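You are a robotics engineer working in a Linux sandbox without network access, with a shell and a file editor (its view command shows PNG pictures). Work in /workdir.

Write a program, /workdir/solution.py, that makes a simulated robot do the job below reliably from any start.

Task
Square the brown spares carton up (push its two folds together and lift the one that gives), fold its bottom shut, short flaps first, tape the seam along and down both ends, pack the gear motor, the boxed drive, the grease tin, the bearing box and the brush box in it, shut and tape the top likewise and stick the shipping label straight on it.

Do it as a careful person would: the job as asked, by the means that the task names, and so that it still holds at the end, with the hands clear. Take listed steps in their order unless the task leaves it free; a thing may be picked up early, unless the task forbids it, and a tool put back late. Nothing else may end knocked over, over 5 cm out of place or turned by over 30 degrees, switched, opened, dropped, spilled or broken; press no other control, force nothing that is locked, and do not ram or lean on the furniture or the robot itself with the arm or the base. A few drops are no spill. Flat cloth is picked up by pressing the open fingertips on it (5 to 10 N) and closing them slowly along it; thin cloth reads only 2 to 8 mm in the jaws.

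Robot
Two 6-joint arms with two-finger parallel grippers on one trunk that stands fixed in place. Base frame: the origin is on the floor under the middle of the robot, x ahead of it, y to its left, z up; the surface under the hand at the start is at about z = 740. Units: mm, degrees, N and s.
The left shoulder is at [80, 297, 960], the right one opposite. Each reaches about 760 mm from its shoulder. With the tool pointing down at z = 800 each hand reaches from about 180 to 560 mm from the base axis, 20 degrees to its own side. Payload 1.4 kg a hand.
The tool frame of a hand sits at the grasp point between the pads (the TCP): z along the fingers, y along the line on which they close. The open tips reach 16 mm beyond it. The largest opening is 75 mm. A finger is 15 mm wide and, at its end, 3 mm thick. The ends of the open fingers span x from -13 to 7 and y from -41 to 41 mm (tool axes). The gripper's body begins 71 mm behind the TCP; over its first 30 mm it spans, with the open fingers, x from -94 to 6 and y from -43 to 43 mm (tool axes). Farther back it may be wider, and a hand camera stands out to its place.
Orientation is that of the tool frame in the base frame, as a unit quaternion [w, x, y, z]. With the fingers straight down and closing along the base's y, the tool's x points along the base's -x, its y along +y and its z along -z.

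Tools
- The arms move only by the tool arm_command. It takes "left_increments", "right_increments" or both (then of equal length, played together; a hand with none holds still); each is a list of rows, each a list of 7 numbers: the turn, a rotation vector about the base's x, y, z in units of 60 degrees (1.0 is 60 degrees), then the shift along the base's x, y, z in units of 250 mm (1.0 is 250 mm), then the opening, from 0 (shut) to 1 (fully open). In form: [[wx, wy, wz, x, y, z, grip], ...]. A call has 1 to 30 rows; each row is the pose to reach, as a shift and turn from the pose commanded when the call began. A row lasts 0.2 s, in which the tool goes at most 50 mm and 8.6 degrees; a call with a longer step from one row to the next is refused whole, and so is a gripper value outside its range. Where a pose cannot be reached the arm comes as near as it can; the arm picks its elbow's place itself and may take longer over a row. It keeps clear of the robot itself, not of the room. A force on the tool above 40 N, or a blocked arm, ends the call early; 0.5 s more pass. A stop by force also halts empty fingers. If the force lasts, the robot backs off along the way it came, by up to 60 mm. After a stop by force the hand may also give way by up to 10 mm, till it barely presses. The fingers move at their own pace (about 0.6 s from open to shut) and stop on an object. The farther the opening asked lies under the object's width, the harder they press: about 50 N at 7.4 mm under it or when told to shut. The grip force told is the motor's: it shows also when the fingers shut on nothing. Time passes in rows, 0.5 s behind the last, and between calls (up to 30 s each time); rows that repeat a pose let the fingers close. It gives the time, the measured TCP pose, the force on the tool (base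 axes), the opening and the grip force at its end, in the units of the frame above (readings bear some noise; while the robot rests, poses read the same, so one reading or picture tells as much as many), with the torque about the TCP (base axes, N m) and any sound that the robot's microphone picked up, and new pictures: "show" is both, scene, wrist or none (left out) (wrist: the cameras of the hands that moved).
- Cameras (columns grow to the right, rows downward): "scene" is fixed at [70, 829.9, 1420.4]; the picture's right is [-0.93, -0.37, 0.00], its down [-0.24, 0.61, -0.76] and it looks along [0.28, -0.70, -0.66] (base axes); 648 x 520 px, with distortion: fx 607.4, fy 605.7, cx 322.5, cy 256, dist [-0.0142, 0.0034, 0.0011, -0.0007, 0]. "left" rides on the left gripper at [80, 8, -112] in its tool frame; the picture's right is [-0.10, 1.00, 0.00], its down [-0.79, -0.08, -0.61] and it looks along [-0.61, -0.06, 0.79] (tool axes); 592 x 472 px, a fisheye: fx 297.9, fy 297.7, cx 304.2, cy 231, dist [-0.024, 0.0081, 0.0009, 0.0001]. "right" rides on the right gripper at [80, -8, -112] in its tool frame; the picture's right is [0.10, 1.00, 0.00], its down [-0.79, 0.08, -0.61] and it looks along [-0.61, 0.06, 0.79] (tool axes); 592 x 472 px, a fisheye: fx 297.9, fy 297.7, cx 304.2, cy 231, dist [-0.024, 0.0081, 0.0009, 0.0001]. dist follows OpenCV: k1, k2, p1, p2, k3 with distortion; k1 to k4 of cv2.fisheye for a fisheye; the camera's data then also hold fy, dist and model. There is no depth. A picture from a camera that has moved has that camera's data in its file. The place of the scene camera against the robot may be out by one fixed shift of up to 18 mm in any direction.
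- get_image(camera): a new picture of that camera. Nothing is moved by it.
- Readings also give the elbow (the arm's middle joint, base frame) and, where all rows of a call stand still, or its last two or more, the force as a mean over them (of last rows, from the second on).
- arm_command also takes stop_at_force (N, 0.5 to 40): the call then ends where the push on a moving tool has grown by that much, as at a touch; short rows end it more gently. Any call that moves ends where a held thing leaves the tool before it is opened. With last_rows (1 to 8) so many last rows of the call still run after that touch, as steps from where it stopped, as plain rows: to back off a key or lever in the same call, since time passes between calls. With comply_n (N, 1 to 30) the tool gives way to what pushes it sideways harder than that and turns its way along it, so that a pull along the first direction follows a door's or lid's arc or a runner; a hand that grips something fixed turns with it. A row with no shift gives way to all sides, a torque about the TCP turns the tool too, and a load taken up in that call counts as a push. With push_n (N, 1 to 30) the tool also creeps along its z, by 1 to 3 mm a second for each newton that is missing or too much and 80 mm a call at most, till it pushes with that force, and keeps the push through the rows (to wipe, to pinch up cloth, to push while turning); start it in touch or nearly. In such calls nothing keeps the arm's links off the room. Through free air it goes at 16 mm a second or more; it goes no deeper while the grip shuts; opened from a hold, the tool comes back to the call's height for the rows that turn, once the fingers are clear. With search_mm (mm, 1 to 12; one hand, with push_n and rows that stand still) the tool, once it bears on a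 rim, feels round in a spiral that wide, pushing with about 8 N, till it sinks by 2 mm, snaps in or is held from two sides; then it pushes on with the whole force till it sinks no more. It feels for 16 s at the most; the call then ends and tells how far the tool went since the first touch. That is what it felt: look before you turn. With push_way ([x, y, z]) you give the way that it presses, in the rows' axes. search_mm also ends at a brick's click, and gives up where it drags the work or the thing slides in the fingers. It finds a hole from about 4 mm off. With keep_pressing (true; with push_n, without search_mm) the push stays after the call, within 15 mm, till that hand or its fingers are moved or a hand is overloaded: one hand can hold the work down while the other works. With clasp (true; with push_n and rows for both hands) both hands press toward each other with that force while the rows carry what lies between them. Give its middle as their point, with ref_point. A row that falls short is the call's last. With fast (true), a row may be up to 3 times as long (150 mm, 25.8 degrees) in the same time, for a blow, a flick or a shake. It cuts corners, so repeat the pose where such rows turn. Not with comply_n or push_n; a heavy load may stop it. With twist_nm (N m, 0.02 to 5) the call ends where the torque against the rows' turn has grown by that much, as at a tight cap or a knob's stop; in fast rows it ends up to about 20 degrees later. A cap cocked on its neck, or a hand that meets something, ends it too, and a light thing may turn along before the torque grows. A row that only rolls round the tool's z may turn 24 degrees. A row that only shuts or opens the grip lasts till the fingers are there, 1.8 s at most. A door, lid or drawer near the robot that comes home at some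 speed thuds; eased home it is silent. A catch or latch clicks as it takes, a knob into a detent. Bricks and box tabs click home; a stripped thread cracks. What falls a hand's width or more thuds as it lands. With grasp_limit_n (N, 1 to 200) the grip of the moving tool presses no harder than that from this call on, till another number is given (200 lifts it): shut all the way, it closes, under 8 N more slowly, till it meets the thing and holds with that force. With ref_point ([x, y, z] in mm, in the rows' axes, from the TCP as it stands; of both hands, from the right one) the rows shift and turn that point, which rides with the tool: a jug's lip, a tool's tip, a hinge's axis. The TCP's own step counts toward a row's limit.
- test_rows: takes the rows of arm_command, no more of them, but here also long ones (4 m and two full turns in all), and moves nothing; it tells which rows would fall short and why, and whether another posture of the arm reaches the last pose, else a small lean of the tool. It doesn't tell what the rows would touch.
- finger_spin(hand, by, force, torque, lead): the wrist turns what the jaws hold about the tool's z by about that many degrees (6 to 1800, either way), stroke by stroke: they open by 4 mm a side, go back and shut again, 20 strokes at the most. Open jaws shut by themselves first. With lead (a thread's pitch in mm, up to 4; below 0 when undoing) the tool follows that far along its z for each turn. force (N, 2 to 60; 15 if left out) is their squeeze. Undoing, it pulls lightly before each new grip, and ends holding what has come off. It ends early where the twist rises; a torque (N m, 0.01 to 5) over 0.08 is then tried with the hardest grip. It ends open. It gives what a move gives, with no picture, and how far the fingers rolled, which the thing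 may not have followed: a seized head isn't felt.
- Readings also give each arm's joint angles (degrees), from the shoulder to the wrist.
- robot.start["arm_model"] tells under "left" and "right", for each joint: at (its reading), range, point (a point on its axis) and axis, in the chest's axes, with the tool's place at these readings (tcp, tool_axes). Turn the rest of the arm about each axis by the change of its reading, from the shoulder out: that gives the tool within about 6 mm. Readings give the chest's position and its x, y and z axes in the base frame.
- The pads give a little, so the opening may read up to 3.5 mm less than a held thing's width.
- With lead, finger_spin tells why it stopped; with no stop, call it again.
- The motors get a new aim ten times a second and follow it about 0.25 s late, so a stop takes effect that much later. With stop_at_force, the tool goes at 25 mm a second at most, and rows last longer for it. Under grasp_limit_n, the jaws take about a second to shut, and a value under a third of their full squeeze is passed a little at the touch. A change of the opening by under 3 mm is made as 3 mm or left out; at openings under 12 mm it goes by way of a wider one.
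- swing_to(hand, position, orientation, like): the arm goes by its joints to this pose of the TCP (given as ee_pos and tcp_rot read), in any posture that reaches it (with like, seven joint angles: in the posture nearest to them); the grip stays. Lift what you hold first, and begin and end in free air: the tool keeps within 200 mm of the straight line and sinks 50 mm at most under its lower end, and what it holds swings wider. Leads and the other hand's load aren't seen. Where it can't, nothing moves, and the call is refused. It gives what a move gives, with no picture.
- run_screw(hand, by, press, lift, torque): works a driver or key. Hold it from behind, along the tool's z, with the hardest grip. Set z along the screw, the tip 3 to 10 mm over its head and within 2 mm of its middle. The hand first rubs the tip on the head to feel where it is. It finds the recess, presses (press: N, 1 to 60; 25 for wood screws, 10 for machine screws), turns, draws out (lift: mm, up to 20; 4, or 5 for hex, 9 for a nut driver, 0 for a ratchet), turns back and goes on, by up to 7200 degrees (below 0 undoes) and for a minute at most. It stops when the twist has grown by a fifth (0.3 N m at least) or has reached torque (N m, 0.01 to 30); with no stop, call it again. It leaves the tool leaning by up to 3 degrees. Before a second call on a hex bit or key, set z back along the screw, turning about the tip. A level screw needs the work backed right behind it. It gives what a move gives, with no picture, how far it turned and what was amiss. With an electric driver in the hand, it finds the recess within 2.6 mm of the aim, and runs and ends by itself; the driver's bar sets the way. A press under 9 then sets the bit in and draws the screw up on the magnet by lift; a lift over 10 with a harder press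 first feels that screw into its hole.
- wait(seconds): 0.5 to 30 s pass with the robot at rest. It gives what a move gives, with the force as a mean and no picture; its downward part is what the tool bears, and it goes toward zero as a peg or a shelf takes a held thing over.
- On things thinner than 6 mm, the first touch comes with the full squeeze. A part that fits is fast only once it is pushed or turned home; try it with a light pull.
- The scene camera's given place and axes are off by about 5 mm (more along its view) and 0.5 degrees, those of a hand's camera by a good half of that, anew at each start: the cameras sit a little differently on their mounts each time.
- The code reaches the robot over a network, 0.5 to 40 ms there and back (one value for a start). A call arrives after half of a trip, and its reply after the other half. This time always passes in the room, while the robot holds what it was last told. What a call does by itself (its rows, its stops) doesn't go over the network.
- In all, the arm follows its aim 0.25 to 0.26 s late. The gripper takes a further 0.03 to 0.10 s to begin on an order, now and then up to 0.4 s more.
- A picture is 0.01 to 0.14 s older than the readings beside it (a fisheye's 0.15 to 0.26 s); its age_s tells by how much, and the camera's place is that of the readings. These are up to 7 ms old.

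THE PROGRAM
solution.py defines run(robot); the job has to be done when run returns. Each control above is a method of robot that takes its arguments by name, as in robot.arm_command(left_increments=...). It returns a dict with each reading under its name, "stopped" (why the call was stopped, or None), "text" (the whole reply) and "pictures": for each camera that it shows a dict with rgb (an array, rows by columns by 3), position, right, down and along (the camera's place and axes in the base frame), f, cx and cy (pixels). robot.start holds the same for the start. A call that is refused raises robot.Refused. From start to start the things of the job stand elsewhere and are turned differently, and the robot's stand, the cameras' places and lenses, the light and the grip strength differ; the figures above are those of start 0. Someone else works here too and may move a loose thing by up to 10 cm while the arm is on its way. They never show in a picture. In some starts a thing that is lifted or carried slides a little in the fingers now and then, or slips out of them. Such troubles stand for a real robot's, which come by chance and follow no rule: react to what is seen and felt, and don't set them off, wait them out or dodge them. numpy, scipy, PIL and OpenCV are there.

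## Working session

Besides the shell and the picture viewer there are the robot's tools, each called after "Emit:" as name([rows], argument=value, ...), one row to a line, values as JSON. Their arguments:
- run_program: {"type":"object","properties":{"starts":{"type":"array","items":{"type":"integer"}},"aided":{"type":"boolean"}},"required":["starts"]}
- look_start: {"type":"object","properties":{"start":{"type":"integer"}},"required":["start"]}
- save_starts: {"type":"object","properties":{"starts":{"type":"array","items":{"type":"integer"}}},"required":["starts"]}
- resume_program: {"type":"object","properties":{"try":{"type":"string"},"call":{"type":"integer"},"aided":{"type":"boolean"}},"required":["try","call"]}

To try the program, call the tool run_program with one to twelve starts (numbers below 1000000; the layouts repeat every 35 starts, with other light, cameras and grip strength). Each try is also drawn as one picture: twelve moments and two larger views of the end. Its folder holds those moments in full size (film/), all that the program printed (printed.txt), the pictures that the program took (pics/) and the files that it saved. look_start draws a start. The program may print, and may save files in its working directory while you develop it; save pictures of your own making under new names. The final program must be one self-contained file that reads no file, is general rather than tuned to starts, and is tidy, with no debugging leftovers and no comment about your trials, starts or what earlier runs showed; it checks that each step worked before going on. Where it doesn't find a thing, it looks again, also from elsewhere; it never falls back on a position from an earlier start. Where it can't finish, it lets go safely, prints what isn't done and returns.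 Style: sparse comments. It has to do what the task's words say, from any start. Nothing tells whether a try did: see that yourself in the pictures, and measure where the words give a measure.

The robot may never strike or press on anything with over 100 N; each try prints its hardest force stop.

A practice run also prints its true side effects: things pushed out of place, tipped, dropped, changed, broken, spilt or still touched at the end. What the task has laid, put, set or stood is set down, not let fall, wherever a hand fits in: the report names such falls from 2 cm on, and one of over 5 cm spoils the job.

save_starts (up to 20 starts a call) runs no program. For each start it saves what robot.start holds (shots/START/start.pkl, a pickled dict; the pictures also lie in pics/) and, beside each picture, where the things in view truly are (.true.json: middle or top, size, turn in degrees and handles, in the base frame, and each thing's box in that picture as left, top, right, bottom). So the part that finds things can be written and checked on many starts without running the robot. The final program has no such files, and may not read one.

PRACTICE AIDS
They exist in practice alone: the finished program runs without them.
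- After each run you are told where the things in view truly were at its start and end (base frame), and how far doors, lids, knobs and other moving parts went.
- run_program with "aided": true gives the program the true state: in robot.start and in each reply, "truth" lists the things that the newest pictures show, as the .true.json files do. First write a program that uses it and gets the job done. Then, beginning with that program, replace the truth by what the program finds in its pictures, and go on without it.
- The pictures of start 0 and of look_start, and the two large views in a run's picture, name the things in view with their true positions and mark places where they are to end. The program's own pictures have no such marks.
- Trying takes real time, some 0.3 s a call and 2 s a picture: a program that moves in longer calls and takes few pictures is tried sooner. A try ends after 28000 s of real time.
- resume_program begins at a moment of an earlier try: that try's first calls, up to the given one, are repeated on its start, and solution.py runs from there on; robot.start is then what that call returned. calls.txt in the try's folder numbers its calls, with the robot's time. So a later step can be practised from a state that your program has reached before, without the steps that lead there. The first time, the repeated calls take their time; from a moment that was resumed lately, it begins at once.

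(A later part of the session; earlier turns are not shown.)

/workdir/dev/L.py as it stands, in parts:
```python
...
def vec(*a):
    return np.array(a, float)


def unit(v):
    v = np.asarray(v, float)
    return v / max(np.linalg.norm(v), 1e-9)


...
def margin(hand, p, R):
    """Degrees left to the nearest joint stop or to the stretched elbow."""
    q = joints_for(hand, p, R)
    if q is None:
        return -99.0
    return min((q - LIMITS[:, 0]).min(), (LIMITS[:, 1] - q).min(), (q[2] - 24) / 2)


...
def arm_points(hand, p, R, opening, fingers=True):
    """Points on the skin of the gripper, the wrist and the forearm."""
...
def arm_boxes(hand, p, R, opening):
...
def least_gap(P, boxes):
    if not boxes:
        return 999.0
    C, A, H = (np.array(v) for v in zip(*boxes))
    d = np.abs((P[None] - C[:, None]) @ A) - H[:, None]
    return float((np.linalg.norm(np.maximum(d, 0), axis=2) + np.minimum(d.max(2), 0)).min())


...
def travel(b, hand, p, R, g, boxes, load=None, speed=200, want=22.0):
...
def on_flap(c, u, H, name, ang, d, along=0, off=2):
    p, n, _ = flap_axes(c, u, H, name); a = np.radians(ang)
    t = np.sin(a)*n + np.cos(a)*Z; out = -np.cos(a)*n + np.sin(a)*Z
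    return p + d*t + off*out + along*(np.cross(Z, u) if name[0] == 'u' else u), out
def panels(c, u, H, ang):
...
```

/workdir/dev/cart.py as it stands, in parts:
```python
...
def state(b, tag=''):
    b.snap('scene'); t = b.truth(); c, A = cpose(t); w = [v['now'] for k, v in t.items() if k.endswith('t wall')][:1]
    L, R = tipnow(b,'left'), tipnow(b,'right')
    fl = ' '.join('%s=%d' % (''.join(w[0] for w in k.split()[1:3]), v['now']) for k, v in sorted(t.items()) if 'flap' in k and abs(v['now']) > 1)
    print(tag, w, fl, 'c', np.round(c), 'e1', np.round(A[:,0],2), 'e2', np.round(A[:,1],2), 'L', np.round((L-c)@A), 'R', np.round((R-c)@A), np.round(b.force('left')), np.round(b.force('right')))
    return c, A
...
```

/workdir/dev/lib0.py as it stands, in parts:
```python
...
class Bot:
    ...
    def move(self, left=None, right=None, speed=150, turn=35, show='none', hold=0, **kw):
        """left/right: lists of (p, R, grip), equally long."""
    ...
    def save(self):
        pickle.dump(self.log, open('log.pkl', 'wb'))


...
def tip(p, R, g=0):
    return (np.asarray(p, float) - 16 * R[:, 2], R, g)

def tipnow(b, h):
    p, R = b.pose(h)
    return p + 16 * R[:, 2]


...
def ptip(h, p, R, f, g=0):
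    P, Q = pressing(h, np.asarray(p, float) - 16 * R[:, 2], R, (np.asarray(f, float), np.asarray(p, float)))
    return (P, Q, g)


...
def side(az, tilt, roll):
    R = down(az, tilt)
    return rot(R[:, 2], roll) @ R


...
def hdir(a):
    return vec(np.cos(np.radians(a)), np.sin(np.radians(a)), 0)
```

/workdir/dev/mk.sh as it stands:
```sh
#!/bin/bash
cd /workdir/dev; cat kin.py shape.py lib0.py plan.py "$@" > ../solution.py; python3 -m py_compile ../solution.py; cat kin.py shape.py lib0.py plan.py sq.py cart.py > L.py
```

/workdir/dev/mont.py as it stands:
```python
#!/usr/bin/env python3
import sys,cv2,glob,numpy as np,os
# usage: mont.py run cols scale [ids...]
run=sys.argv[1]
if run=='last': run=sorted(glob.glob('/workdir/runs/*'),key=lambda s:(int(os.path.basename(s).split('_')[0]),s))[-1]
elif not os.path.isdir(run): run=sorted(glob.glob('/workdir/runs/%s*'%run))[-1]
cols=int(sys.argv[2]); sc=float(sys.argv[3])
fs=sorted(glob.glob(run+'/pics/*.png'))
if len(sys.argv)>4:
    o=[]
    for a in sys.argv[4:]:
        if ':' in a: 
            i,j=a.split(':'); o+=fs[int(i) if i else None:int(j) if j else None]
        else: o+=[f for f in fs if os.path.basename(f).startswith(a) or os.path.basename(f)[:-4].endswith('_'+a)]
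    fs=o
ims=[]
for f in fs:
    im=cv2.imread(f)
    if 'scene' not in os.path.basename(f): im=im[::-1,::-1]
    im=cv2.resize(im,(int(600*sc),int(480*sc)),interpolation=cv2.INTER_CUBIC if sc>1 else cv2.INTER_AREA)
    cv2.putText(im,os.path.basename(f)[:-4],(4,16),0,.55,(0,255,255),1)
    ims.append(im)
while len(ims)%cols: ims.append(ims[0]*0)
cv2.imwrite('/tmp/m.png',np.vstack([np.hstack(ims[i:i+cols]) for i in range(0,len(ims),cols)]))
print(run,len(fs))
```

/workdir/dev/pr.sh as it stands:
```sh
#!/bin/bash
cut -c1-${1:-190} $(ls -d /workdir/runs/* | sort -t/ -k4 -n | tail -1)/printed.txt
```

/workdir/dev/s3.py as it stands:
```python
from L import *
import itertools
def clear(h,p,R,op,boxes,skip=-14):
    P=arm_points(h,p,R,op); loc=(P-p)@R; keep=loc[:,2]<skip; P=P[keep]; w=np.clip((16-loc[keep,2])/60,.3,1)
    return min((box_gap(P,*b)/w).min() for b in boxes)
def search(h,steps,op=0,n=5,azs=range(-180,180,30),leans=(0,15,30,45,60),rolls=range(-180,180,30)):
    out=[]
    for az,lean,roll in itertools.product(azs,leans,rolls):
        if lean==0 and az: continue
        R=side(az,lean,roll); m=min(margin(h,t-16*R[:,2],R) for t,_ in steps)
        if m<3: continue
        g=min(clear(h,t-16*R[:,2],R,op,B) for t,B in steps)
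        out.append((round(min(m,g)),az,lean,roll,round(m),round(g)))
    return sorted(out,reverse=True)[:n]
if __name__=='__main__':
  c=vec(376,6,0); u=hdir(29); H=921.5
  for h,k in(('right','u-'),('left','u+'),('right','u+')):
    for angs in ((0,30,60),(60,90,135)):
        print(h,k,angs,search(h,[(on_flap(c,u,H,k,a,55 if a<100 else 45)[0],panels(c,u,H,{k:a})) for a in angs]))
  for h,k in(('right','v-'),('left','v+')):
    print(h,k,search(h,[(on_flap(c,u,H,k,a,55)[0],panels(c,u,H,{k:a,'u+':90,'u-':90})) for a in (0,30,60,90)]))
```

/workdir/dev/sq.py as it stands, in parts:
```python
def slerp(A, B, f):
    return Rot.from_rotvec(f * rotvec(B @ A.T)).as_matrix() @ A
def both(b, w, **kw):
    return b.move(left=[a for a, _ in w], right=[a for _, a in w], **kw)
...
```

```bash
cd /workdir/dev; cat > s4.py <<'EOF'
from s3 import *
def pair(c,u,H,kl,kr,angs,base,n=3):
    st=lambda k:[(on_flap(c,u,H,k,a,58 if a<100 else 50)[0],panels(c,u,H,{**base,kl:a,kr:a})) for a in angs]
    SL,SR=st(kl),st(kr); out=[]
    for l in search('left',SL,n=14):
        for r in search_c('right',SR):
            RL,RR=side(*l[1:4]),side(*r[1:4])
            g=min(least_gap(arm_points('left',a[0]-16*RL[:,2],RL,0),arm_boxes('right',b[0]-16*RR[:,2],RR,0)) for a,b in zip(SL,SR))
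            out.append((round(min(l[0],r[0],(g-15)/2)),l[1:],r[1:],round(g)))
    return sorted(out,reverse=True)[:n]
cache={}
def search_c(h,S):
    if id(S) not in cache: cache.clear(); cache[id(S)]=(S,search(h,S,n=14))
    return cache[id(S)][1]
if __name__=='__main__':
  for c,az in((vec(376,6,0),29),(vec(376,6,0),90),(vec(480,40,0),90)):
    u=hdir(az); H=921.5; print(c,az)
    for angs in((0,30,60),(70,100,135)): print(' short',angs,pair(c,u,H,'u+','u-',angs,{},2))
    for kl,kr in(('v+','v-'),('v-','v+')): print(' long',kl,pair(c,u,H,kl,kr,(0,30,60,90),{'u+':90,'u-':90},2))
EOF
time python3 s4.py
```

```text
[376.   6.   0.] 29
 short (0, 30, 60) [(16, (0, 30, 60, 20, 16), (60, 60, -60, 24, 27), 61), (12, (0, 30, 60, 20, 16), (30, 60, 0, 32, 39), 39)]
 short (70, 100, 135) [(-6, (-90, 15, 30, 16, 16), (90, 15, -30, 27, 4), 3), (-12, (-60, 15, 90, 5, 12), (90, 15, -30, 27, 4), -9)]
 long v+ [(12, (-60, 45, -90, 48, 26), (90, 30, 150, 23, 17), 39), (12, (-60, 30, -90, 41, 27), (90, 30, 150, 23, 17), 38)]
 long v- [(-18, (-60, 30, 30, 19, 22), (0, 45, -60, 21, 14), -21), (-19, (-60, 30, -90, 23, 22), (0, 45, -60, 21, 14), -24)]
[376.   6.   0.] 90
 short (0, 30, 60) [(30, (-60, 60, -90, 37, 30), (90, 45, 150, 32, 31), 122), (30, (-60, 60, -90, 37, 30), (90, 45, 0, 30, 36), 112)]
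 short (70, 100, 135) [(-5, (30, 15, 30, 15, 4), (120, 30, 30, 9, 4), 5), (-5, (30, 15, 30, 15, 4), (60, 30, -30, 41, 4), 6)]
 long v+ [(-2, (0, 45, 90, 36, 26), (30, 15, 90, 12, 14), 10), (-3, (-30, 45, 90, 48, 26), (30, 15, 90, 12, 14), 9)]
 long v- [(-8, (-30, 15, -90, 13, 14), (30, 45, -90, 48, 26), -2), (-9, (-30, 15, -90, 13, 14), (0, 45, -90, 35, 26), -2)]
[480.  40.   0.] 90
 short (0, 30, 60) [(30, (-60, 60, -90, 38, 30), (60, 60, 90, 43, 30), 122), (28, (-60, 60, -60, 39, 28), (60, 60, 90, 43, 30), 123)]
 short (70, 100, 135) [(4, (-30, 15, -30, 17, 4), (90, 30, 0, 12, 4), 32), (4, (-30, 15, -30, 17, 4), (60, 30, -30, 25, 4), 27)]
 long v+ [(-1, (0, 45, -30, 39, 27), (60, 60, 60, 23, -1), 15), (-4, (0, 30, -30, 29, 27), (60, 60, 60, 23, -1), 8)]
 long v- [(-15, (-30, 30, 60, 7, 17), (30, 45, -90, 38, 26), -16), (-16, (0, 30, -60, 9, 22), (30, 45, -90, 38, 26), -16)]
real	0m27.275s
user	0m27.414s
sys	0m0.032s
```

```bash
cd /workdir/dev; cat > opt.py <<'EOF'
from L import *
from scipy.optimize import differential_evolution as de
def clear(h,p,R,op,boxes,skip=-14):
    P=arm_points(h,p,R,op); loc=(P-p)@R; keep=loc[:,2]<skip; P=P[keep]; w=np.clip((16-loc[keep,2])/60,.3,1)
    C, A, H = (np.array(v) for v in zip(*boxes))
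    d = np.abs((P[None] - C[:, None]) @ A) - H[:, None]
    return float(((np.linalg.norm(np.maximum(d, 0), axis=2) + np.minimum(d.max(2), 0))/w).min())
def best(f,bounds,it=25,seed=0,pop=8):
    r=de(lambda x:-min(f(x))-.02*sum(np.minimum(f.last,40)),bounds,maxiter=it,popsize=pop,seed=seed,polish=False,tol=0)
    return np.round(r.x).astype(int).tolist(),np.round(f(r.x)).astype(int).tolist()
def keep(f):
    def g(x):
        g.last=f(x); return g.last
    return g
ORI=[(-180,180),(0,75),(-180,180)]
EOF
cat > s5.py <<'EOF'
from opt import *
c,u,H=vec(376,6,0),hdir(29),921.5
def ev(steps):
    @keep
    def f(x):
        R={'left':side(*x[:3]),'right':side(*x[3:6])}; m=g=a=99
        for kl,al,kr,ar,base in steps:
            B=panels(c,u,H,{**base,kl:al,kr:ar}); P={}
            for h,k,an in(('left',kl,al),('right',kr,ar)):
                P[h]=on_flap(c,u,H,k,an,58 if an<100 else 50)[0]-16*R[h][:,2]
                m=min(m,margin(h,P[h],R[h]))
            if m<-5: return [m-50,0,0]
            for h in P: g=min(g,clear(h,P[h],R[h],0,B))
            a=min(a,least_gap(arm_points('left',P['left'],R['left'],0),arm_boxes('right',P['right'],R['right'],0)))
        return [m,g,(a-10)/2]
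    return f
print(best(ev([('u+',60,'u-',a,{}) for a in (70,135)]),ORI*2))
print(best(ev([('v+',a,'v-',a,{'u+':90,'u-':90}) for a in (0,90)]),ORI*2))
EOF
time python3 s5.py
```

```text
([-99, 47, -56, 62, 13, 13], [20, 18, 21])
([-67, 47, -89, 90, 53, 48], [30, 16, 14])
real	0m14.149s
user	0m14.236s
sys	0m0.064s
```

```bash
cd /workdir/dev; cat >> cart.py <<'EOF'
def settle(b, want, n=1, gain=.8, cap=15):
    """want: hand -> tip place. Shifts the commands by what is still missing."""
    for _ in range(n):
        w = {}
        for h, t in want.items():
            e = t - tipnow(b, h); e *= min(gain, cap / max(np.linalg.norm(e), 1e-6))
            w[h] = [(b.cmd[h][0] + e, b.cmd[h][1])]
        b.move(**w, speed=60)
EOF
cat > e12.py <<'EOF'
def run(robot):
    b = Bot(robot)
    c, A = state(b); u = -unit(A[:,0]*[1,1,0]); H = 921.5
    def at(h, n, R, a, d=58, off=2, f=4):
        p, o = on_flap(c, u, H, n, a, d, 0, off)
        return ptip(h, p, R, -f*o)
    spot = lambda n, a, d=58: on_flap(c, u, H, n, a, d)[0]
    RL, RR = side(0,30,60), side(60,60,-60); RL2, RR2 = side(-99,47,-56), side(62,13,13)
    short = lambda a, **k: (at('left','u+',RL,a,**k), at('right','u-',RR,a,**k))
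    w = short(0, off=30, f=0); B = panels(c, u, H, {})
    travel(b, 'right', *w[1], B); travel(b, 'left', *at('left','u+',RL,0,off=70,f=0), B)
    both(b, [short(0, off=12, f=0)], speed=80); state(b, 'ready')
    both(b, [short(a) for a in (10, 20, 30)], speed=60); state(b, '30')
    both(b, [short(a) for a in (45, 60)], speed=60); state(b, '60')
    both(b, [(at('left','u+',RL2,60), at('right','u-',RR2,70))], speed=60); c, _ = state(b, 'turned')
    b.move(right=[at('right','u-',RR2,90,55,f=5)], speed=60); state(b, '90')
    b.move(right=[at('right','u-',RR2,a,50,f=6) for a in (110,135)], speed=60, hold=3); state(b, '135')
    b.move(right=[at('right','u-',RR2,90,50,f=0), at('right','u-',RR2,30,50,30,f=0), tip(spot('u-',0,90) - 80*u, RR)], speed=80); c, _ = state(b, 'rel')
    RL3 = side(-60,15,60)
    b.move(left=[at('left','u+',slerp(RL2,RL3,.5),75,f=4), at('left','u+',RL3,90,55,f=5)], speed=60); state(b, '90')
    b.move(left=[at('left','u+',RL3,a,50,f=6) for a in (110,135)], speed=60, hold=3); state(b, '135')
    b.move(left=[at('left','u+',RL3,90,50,f=0), at('left','u+',RL2,45,60,40,f=0)], speed=80); c, A = state(b, 'rel')
    u = -unit(A[:,0]*[1,1,0])
    RL, RR = side(-67,47,-89), side(90,53,48)
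    long = lambda a, **k: (at('left','v+',RL,a,**k), at('right','v-',RR,a,**k))
    w = long(0, off=30, f=0); B = panels(c, u, H, {'u+': 70, 'u-': 70})
    travel(b, 'right', *w[1], B); travel(b, 'left', *w[0], B)
    both(b, [long(0, off=8, f=0)], speed=80); state(b, 'ready')
    both(b, [long(a, f=6) for a in (10, 20, 30, 45)], speed=60); state(b, '45')
    both(b, [long(a, f=7) for a in (60, 75, 90)], speed=60, hold=3); state(b, '90')
    both(b, [long(90, f=10)], speed=60, hold=3); state(b, '90')
    both(b, [long(70, f=0), long(45, off=10, f=0), long(20, off=20, f=0)], speed=60); state(b, 'rel')
    b.save()
EOF
./mk.sh sq.py cart.py e12.py; python3 dry.py 030 2>&1 | grep -E "!!|Error|line"
```

```text
!! REACH left 14 17 [462.  64. 989.] [ 19.314533    55.22689073  25.79376767  92.51784285  49.12441853
```

Emit:
resume_program(try="030_start5", call=52, aided=true)

```text
start 5: the program crashed; ended at 137 s after 23 calls; force stops 0; side effects: none; picture: runs/033_start5/film.png
truly, at the start (base frame, mm): brown spares carton middle [385.0, 80.0, 742.0], turned -90.0 degrees; gear motor middle [311.0, -405.0, 760.0], turned -94.0 degrees; brown spares carton inside top [340.0, 80.0, 823.0], turned -90.0 degrees; boxed drive middle [587.0, 87.0, 756.0], turned -173.0 degrees; grease tin middle [374.0, -472.0, 760.0], turned 178.0 degrees; bearing box middle [252.0, 440.0, 754.0], turned -60.0 degrees; brush box middle [502.0, 400.0, 751.0], turned -91.0 degrees; shipping label middle [505.0, 295.0, 815.0], turned -90.0 degrees; label feeder middle [531.0, 295.0, 777.0], turned -90.0 degrees; brown spares carton left wall middle [385.0, 115.0, 748.0], turned to 2.0 degrees (shut 90.0, open 0.0); red tape gun middle [409.0, -296.0, 769.0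], turned 10.0 degrees; brown spares carton left bottom flap middle [298.0, 115.0, 748.0], turned to 0.0 degrees (shut 90.0, open 0.0); brown spares carton left top flap middle [472.0, 115.0, 748.0], turned to 0.0 degrees (shut 90.0, open 0.0); brown spares carton front bottom flap middle [294.0, 80.0, 742.0], turned to 0.0 degrees (shut 90.0, open 0.0); brown spares carton front top flap middle [476.0, 80.0, 742.0], turned to 0.0 degrees (shut 90.0, open 0.0); brown spares carton right bottom flap middle [298.0, -115.0, 745.0], turned to -0.0 degrees (shut 90.0, open 0.0)
truly, at the end (base frame, mm): brown spares carton middle [482.0, 150.0, 871.0], turned -136.0 degrees; gear motor middle [311.0, -405.0, 760.0], turned -94.0 degrees; brown spares carton inside top [539.0, 91.0, 916.0], turned -136.0 degrees; boxed drive middle [661.0, 151.0, 756.0], turned -144.0 degrees; grease tin middle [374.0, -472.0, 760.0], turned 178.0 degrees; bearing box middle [252.0, 440.0, 754.0], turned -60.0 degrees; brush box middle [502.0, 400.0, 751.0], turned -91.0 degrees; shipping label middle [505.0, 295.0, 815.0], turned -90.0 degrees; brown spares carton right bottom flap middle [454.0, 10.0, 958.0], turned to 14.8 degrees (shut 90.0, open 0.0); brown spares carton front bottom flap middle [481.0, 151.0, 963.0], turned to -2.4 degrees (shut 90.0, open 0.0); brown spares carton right wall middle [446.0, 3.0, 871.0], turned to 82.2 degrees (shut 90.0, open 0.0); brown spares carton back bottom flap middle [580.0, 18.0, 963.0], turned to -1.5 degrees (shut 90.0, open 0.0); brown spares carton back wall middle [579.0, 18.0, 871.0], turned to 97.8 degrees (shut 90.0, open 0.0); brown spares carton left bottom flap middle [597.0, 152.0, 952.0], turned to 33.0 degrees (shut 90.0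, open 0.0); brown spares carton right top flap middle [446.0, 4.0, 784.0], turned to 0.0 degrees (shut 90.0, open 0.0); brown spares carton front top flap middle [482.0, 150.0, 780.0], turned to 0.6 degrees (shut 90.0, open 0.0)
truly, parts that move: brown spares carton left wall turns from 90 (shut) to 0 (open) degrees: 2 at the start, 2 to 89.6 on the way, 82.3 at the end; brown spares carton left bottom flap turns from 90 (shut) to 0 (open) degrees: 0 at the start, 0 to 37.3 on the way, 33 at the end; brown spares carton left top flap turns from 90 (shut) to 0 (open) degrees: 0 at the start, 0 to 0 on the way, 0 at the end; brown spares carton front bottom flap turns from 90 (shut) to 0 (open) degrees: 0 at the start, -2.4 to 1.1 on the way, -2.4 at the end; brown spares carton front top flap turns from 90 (shut) to 0 (open) degrees: 0 at the start, 0 to 0.7 on the way, 0.6 at the end; brown spares carton right bottom flap turns from 90 (shut) to 0 (open) degrees: -0 at the start, -0 to 36.3 on the way, 14.8 at the end; brown spares carton back bottom flap turns from 90 (shut) to 0 (open) degrees: -1.2 at the start, -2.9 to -1.2 on the way, -1.5 at the end; brown spares carton back wall turns from 90 (shut) to 0 (open) degrees: 91.2 at the start, 90.4 to 97.8 on the way, 97.8 at the end
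 -1.] [-9. -5.  5.]
   >> 14 right hand out of reach, approached as far as the arm can: row 2 (row 2: the arm would meet the other arm; short by 12.0 mm and 1.0 degrees)
135 [82.3] bb=-2 fb=-2 lb=33 rb=36 c [506.  59. 872.] e1 [-0.8  -0.6  -0.01] e2 [ 0.01 -0.   -1.  ] L [ 67. -67. -29.] R [117. -52. -22.] [ 2.  1. -1.] [-3.  0.  6.]
rel [82.2] bb=-1 fb=-2 lb=33 rb=14 c [532.  83. 872.] e1 [-0.75 -0.66 -0.01] e2 [ 0.01 -0.   -1.  ] L [104. -75. -32.] R [ 227. -172.  -44.] [0. 0. 0.] [1. 1. 1.]
!! REACH left 4 22 [480.  75. 947.] None
   >> 18 left hand out of reach, approached as far as the arm can: row 5 (row 5: joint 4 at its end (1 is at the shoulder); short by 11.0 mm and 3.0 degrees)
90 [82.2] bb=-1 fb=-2 lb=33 rb=14 c [531.  84. 872.] e1 [-0.76 -0.66 -0.01] e2 [ 0.01 -0.   -1.  ] L [ 66. -66. -23.] R [ 227. -171.  -41.] [ 1. -0.  0.] [ 1.  1. -1.]
!! REACH left 0 7 [587. 118. 927.] None
135 [82.2] bb=-1 fb=-2 lb=33 rb=14 c [532.  84. 872.] e1 [-0.76 -0.65 -0.01] e2 [ 0.01 -0.   -1.  ] L [ 52. -41. -21.] R [ 228. -171.  -41.] [-2. -0.  2.] [1. 0. 1.]
!! REACH left 0 16 [596. 123. 911.] None
   >> 22 left hand out of reach, approached as far as the arm can: row 4 (row 4: joint 4 at its end (1 is at the shoulder); short by 8.0 mm and 7.0 degrees)
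rel [82.2] bb=-1 fb=-2 lb=33 rb=14 c [532.  84. 872.] e1 [-0.76 -0.65 -0.01] e2 [ 0.01 -0.   -1.  ] L [ 58. -64. -24.] R [ 228. -171.  -41.] [4. 0. 0.] [ 0. -0.  1.]
AttributeError: 'NoneType' object has no attribute 'radians'

The above exception was the direct cause of the following exception:

Traceback (most recent call last):
  File "solution.py", line 565, in run
    travel(b, 'right', *w[1], B); travel(b, 'left', *w[0], B)
    ~~~~~~^^^^^^^^^^^^^^^^^^^^^^
  File "solution.py", line 408, in travel
    t0 = time.time(); way = route(hand, q0, q1, gap_at, want)
                            ~~~~~^^^^^^^^^^^^^^^^^^^^^^^^^^^^
  File "solution.py", line 349, in route
    g0, g1 = gap_at(q0), gap_at(q1)
                         ~~~~~~^^^^
  File "solution.py", line 404, in gap_at
    P, Q = chain(hand, q)[:2]
           ~~~~~^^^^^^^^^
  File "solution.py", line 67, in chain
    a = np.radians(q)
TypeError: loop of ufunc does not support argument 0 of type NoneType which has no callable radians method
```

```bash
cd /workdir/dev; ./pr.sh 220 | head -12; python3 mont.py last 3 .8 1:7
```

```text
 [88.8] bb=-1 fb=1 c [376.   6. 871.] e1 [-0.87 -0.48  0.  ] e2 [-0. -0. -1.] L [ -94.  -27. -285.] R [  24. -139.   84.] [1. 0. 0.] [-2. -0. -2.]
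ready [88.8] bb=-1 fb=1 lb=1 c [370.   2. 871.] e1 [-0.87 -0.49  0.  ] e2 [-0. -0. -1.] L [-138. -106.    0.] R [ 123. -104.   -1.] [ 2. -0.  1.] [-1.  0. -1.]
30 [88.8] bb=-1 fb=1 lb=37 rb=9 c [385.   8. 871.] e1 [-0.84 -0.54  0.  ] e2 [ 0. -0. -1.] L [-84. -95.   1.] R [111. -81.  -7.] [6. 1. 2.] [-6. -2.  0.]
60 [89.6] bb=-1 fb=1 lb=33 rb=1 c [405.  23. 871.] e1 [-0.82 -0.58  0.  ] e2 [-0. -0. -1.] L [-27. -72.   2.] R [115. -58.  -9.] [-0. -0.  0.] [-1. -1.  0.]
turned [83.5] bb=-1 fb=-1 lb=33 rb=2 c [468.  40. 871.] e1 [-0.83 -0.55  0.  ] e2 [ 0.   -0.01 -1.  ] L [ 36. -68. -23.] R [153. -69. -27.] [ 3. -1.  1.] [-2. -3. -0.]
90 [82.3] bb=-2 fb=-2 lb=33 rb=32 c [506.  59. 872.] e1 [-0.8  -0.6  -0.01] e2 [ 0.01 -0.   -1.  ] L [ 68. -67. -29.] R [119. -59. -24.] [ 3.  1. -1.] [-9. -5.  5.]
   >> 14 right hand out of reach, approached as far as the arm can: row 2 (row 2: the arm would meet the other arm; short by 12.0 mm and 1.0 degrees)
135 [82.3] bb=-2 fb=-2 lb=33 rb=36 c [506.  59. 872.] e1 [-0.8  -0.6  -0.01] e2 [ 0.01 -0.   -1.  ] L [ 67. -67. -29.] R [117. -52. -22.] [ 2.  1. -1.] [-3.  0.  6.]
rel [82.2] bb=-1 fb=-2 lb=33 rb=14 c [532.  83. 872.] e1 [-0.75 -0.66 -0.01] e2 [ 0.01 -0.   -1.  ] L [104. -75. -32.] R [ 227. -172.  -44.] [0. 0. 0.] [1. 1. 1.]
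!! REACH left 4 22 [480.  75. 947.] None
   >> 18 left hand out of reach, approached as far as the arm can: row 5 (row 5: joint 4 at its end (1 is at the shoulder); short by 11.0 mm and 3.0 degrees)
90 [82.2] bb=-1 fb=-2 lb=33 rb=14 c [531.  84. 872.] e1 [-0.76 -0.66 -0.01] e2 [ 0.01 -0.   -1.  ] L [ 66. -66. -23.] R [ 227. -171.  -41.] [ 1. -0.  0.] [ 1.  1. -1.]
/workdir/runs/033_start5 6
```

View /tmp/m.png

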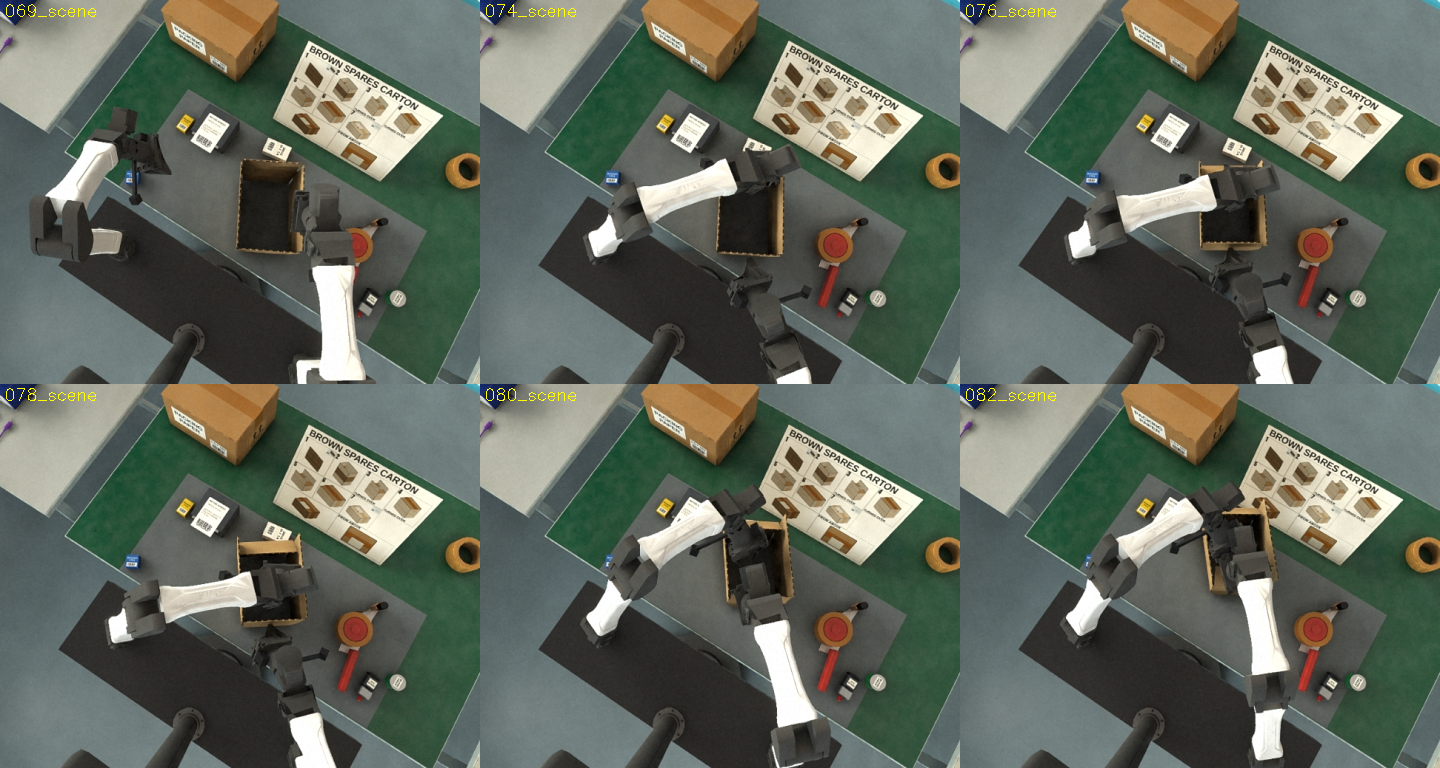

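```bash
cd /workdir/dev
cat > s5.py <<'EOF'
from opt import *
c,u,H=vec(376,6,0),hdir(29),921.5
def one(h,steps):
    @keep
    def f(x):
        R=side(*x); m=min(margin(h,t-16*R[:,2],R) for t,B in steps)
        if m<-5: return [m-50,0]
        return [m,min(clear(h,t-16*R[:,2],R,0,B) for t,B in steps)]
    return best(f,ORI,20)
def fold(k,angs,base): return [(on_flap(c,u,H,k,a,58)[0],panels(c,u,H,{**base,k:a})) for a in angs]
def back(k,d,base): return [(on_flap(c,u,H,k,0,d)[0],panels(c,u,H,base))]
S={'u+':90,'u-':90}
print('L back u+',one('left',back('u+',15,{})))
print('R fold u-',one('right',fold('u-',(0,30,55),{})),one('right',fold('u-',(55,90,135),{})))
print('R back u-',one('right',back('u-',-12,{'u-':90})))
print('L fold u+',one('left',fold('u+',(0,30,55),{'u-':90})),one('left',fold('u+',(55,90,135),{'u-':90})))
print('L back v+',one('left',back('v+',15,S)), 'fold',one('left',fold('v+',(0,45,90),S)))
print('R fold v-',one('right',fold('v-',(0,45,90),S)),'back',one('right',back('v-',-12,{**S,'v-':45})))
EOF
time python3 s5.py
```

```text
L back u+ ([25, 70, 1], [24, 25])
R fold u- ([27, 54, 3], [39, 39]) ([63, 13, 31], [23, 23])
R back u- ([9, 46, 12], [40, 40])
L fold u+ ([29, 48, -1], [23, 23]) ([10, 23, -18], [23, 24])
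L back v+ ([-76, 59, -117], [37, 37]) fold ([-61, 44, 0], [46, 35])
R fold v- ([96, 52, -4], [28, 27]) back ([88, 52, 116], [38, 38])
real	0m11.255s
user	0m11.276s
sys	0m0.088s
```

```bash
cd /workdir; ls dev; ls runs | tail -5; cat dev/mk.sh; wc -l dev/*.py
```

```text
L.py
camerr.py
cart.py
dry.py
e1.py
e10.py
e11.py
e12.py
e13.py
e2.py
e3.py
e4.py
e5.py
e6.py
e7.py
e8.py
e9.py
geo.py
gunlib.py
kin.py
lay.py
lib0.py
mk.sh
mont.py
opt.py
plan.py
pr.sh
s1.py
s2.py
s3.py
s4.py
s5.py
shape.py
sil.py
sq.py
top.py
029_start5
030_start5
031_start5
032_start5
033_start5
#!/bin/bash
cd /workdir/dev; cat kin.py shape.py lib0.py plan.py "$@" > ../solution.py; python3 -m py_compile ../solution.py; cat kin.py shape.py lib0.py plan.py sq.py cart.py > L.py
  538 dev/L.py
   32 dev/camerr.py
   92 dev/cart.py
   25 dev/dry.py
   23 dev/e1.py
   27 dev/e10.py
    6 dev/e11.py
   33 dev/e12.py
   19 dev/e13.py
   17 dev/e2.py
   19 dev/e3.py
   11 dev/e4.py
   24 dev/e5.py
   18 dev/e6.py
   26 dev/e7.py
   17 dev/e8.py
    8 dev/e9.py
   31 dev/geo.py
   16 dev/gunlib.py
   91 dev/kin.py
   25 dev/lay.py
  186 dev/lib0.py
   25 dev/mont.py
   15 dev/opt.py
   96 dev/plan.py
   22 dev/s1.py
   13 dev/s2.py
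   21 dev/s3.py
   19 dev/s4.py
   18 dev/s5.py
   43 dev/shape.py
   18 dev/sil.py
   30 dev/sq.py
   13 dev/top.py
 1617 total
```

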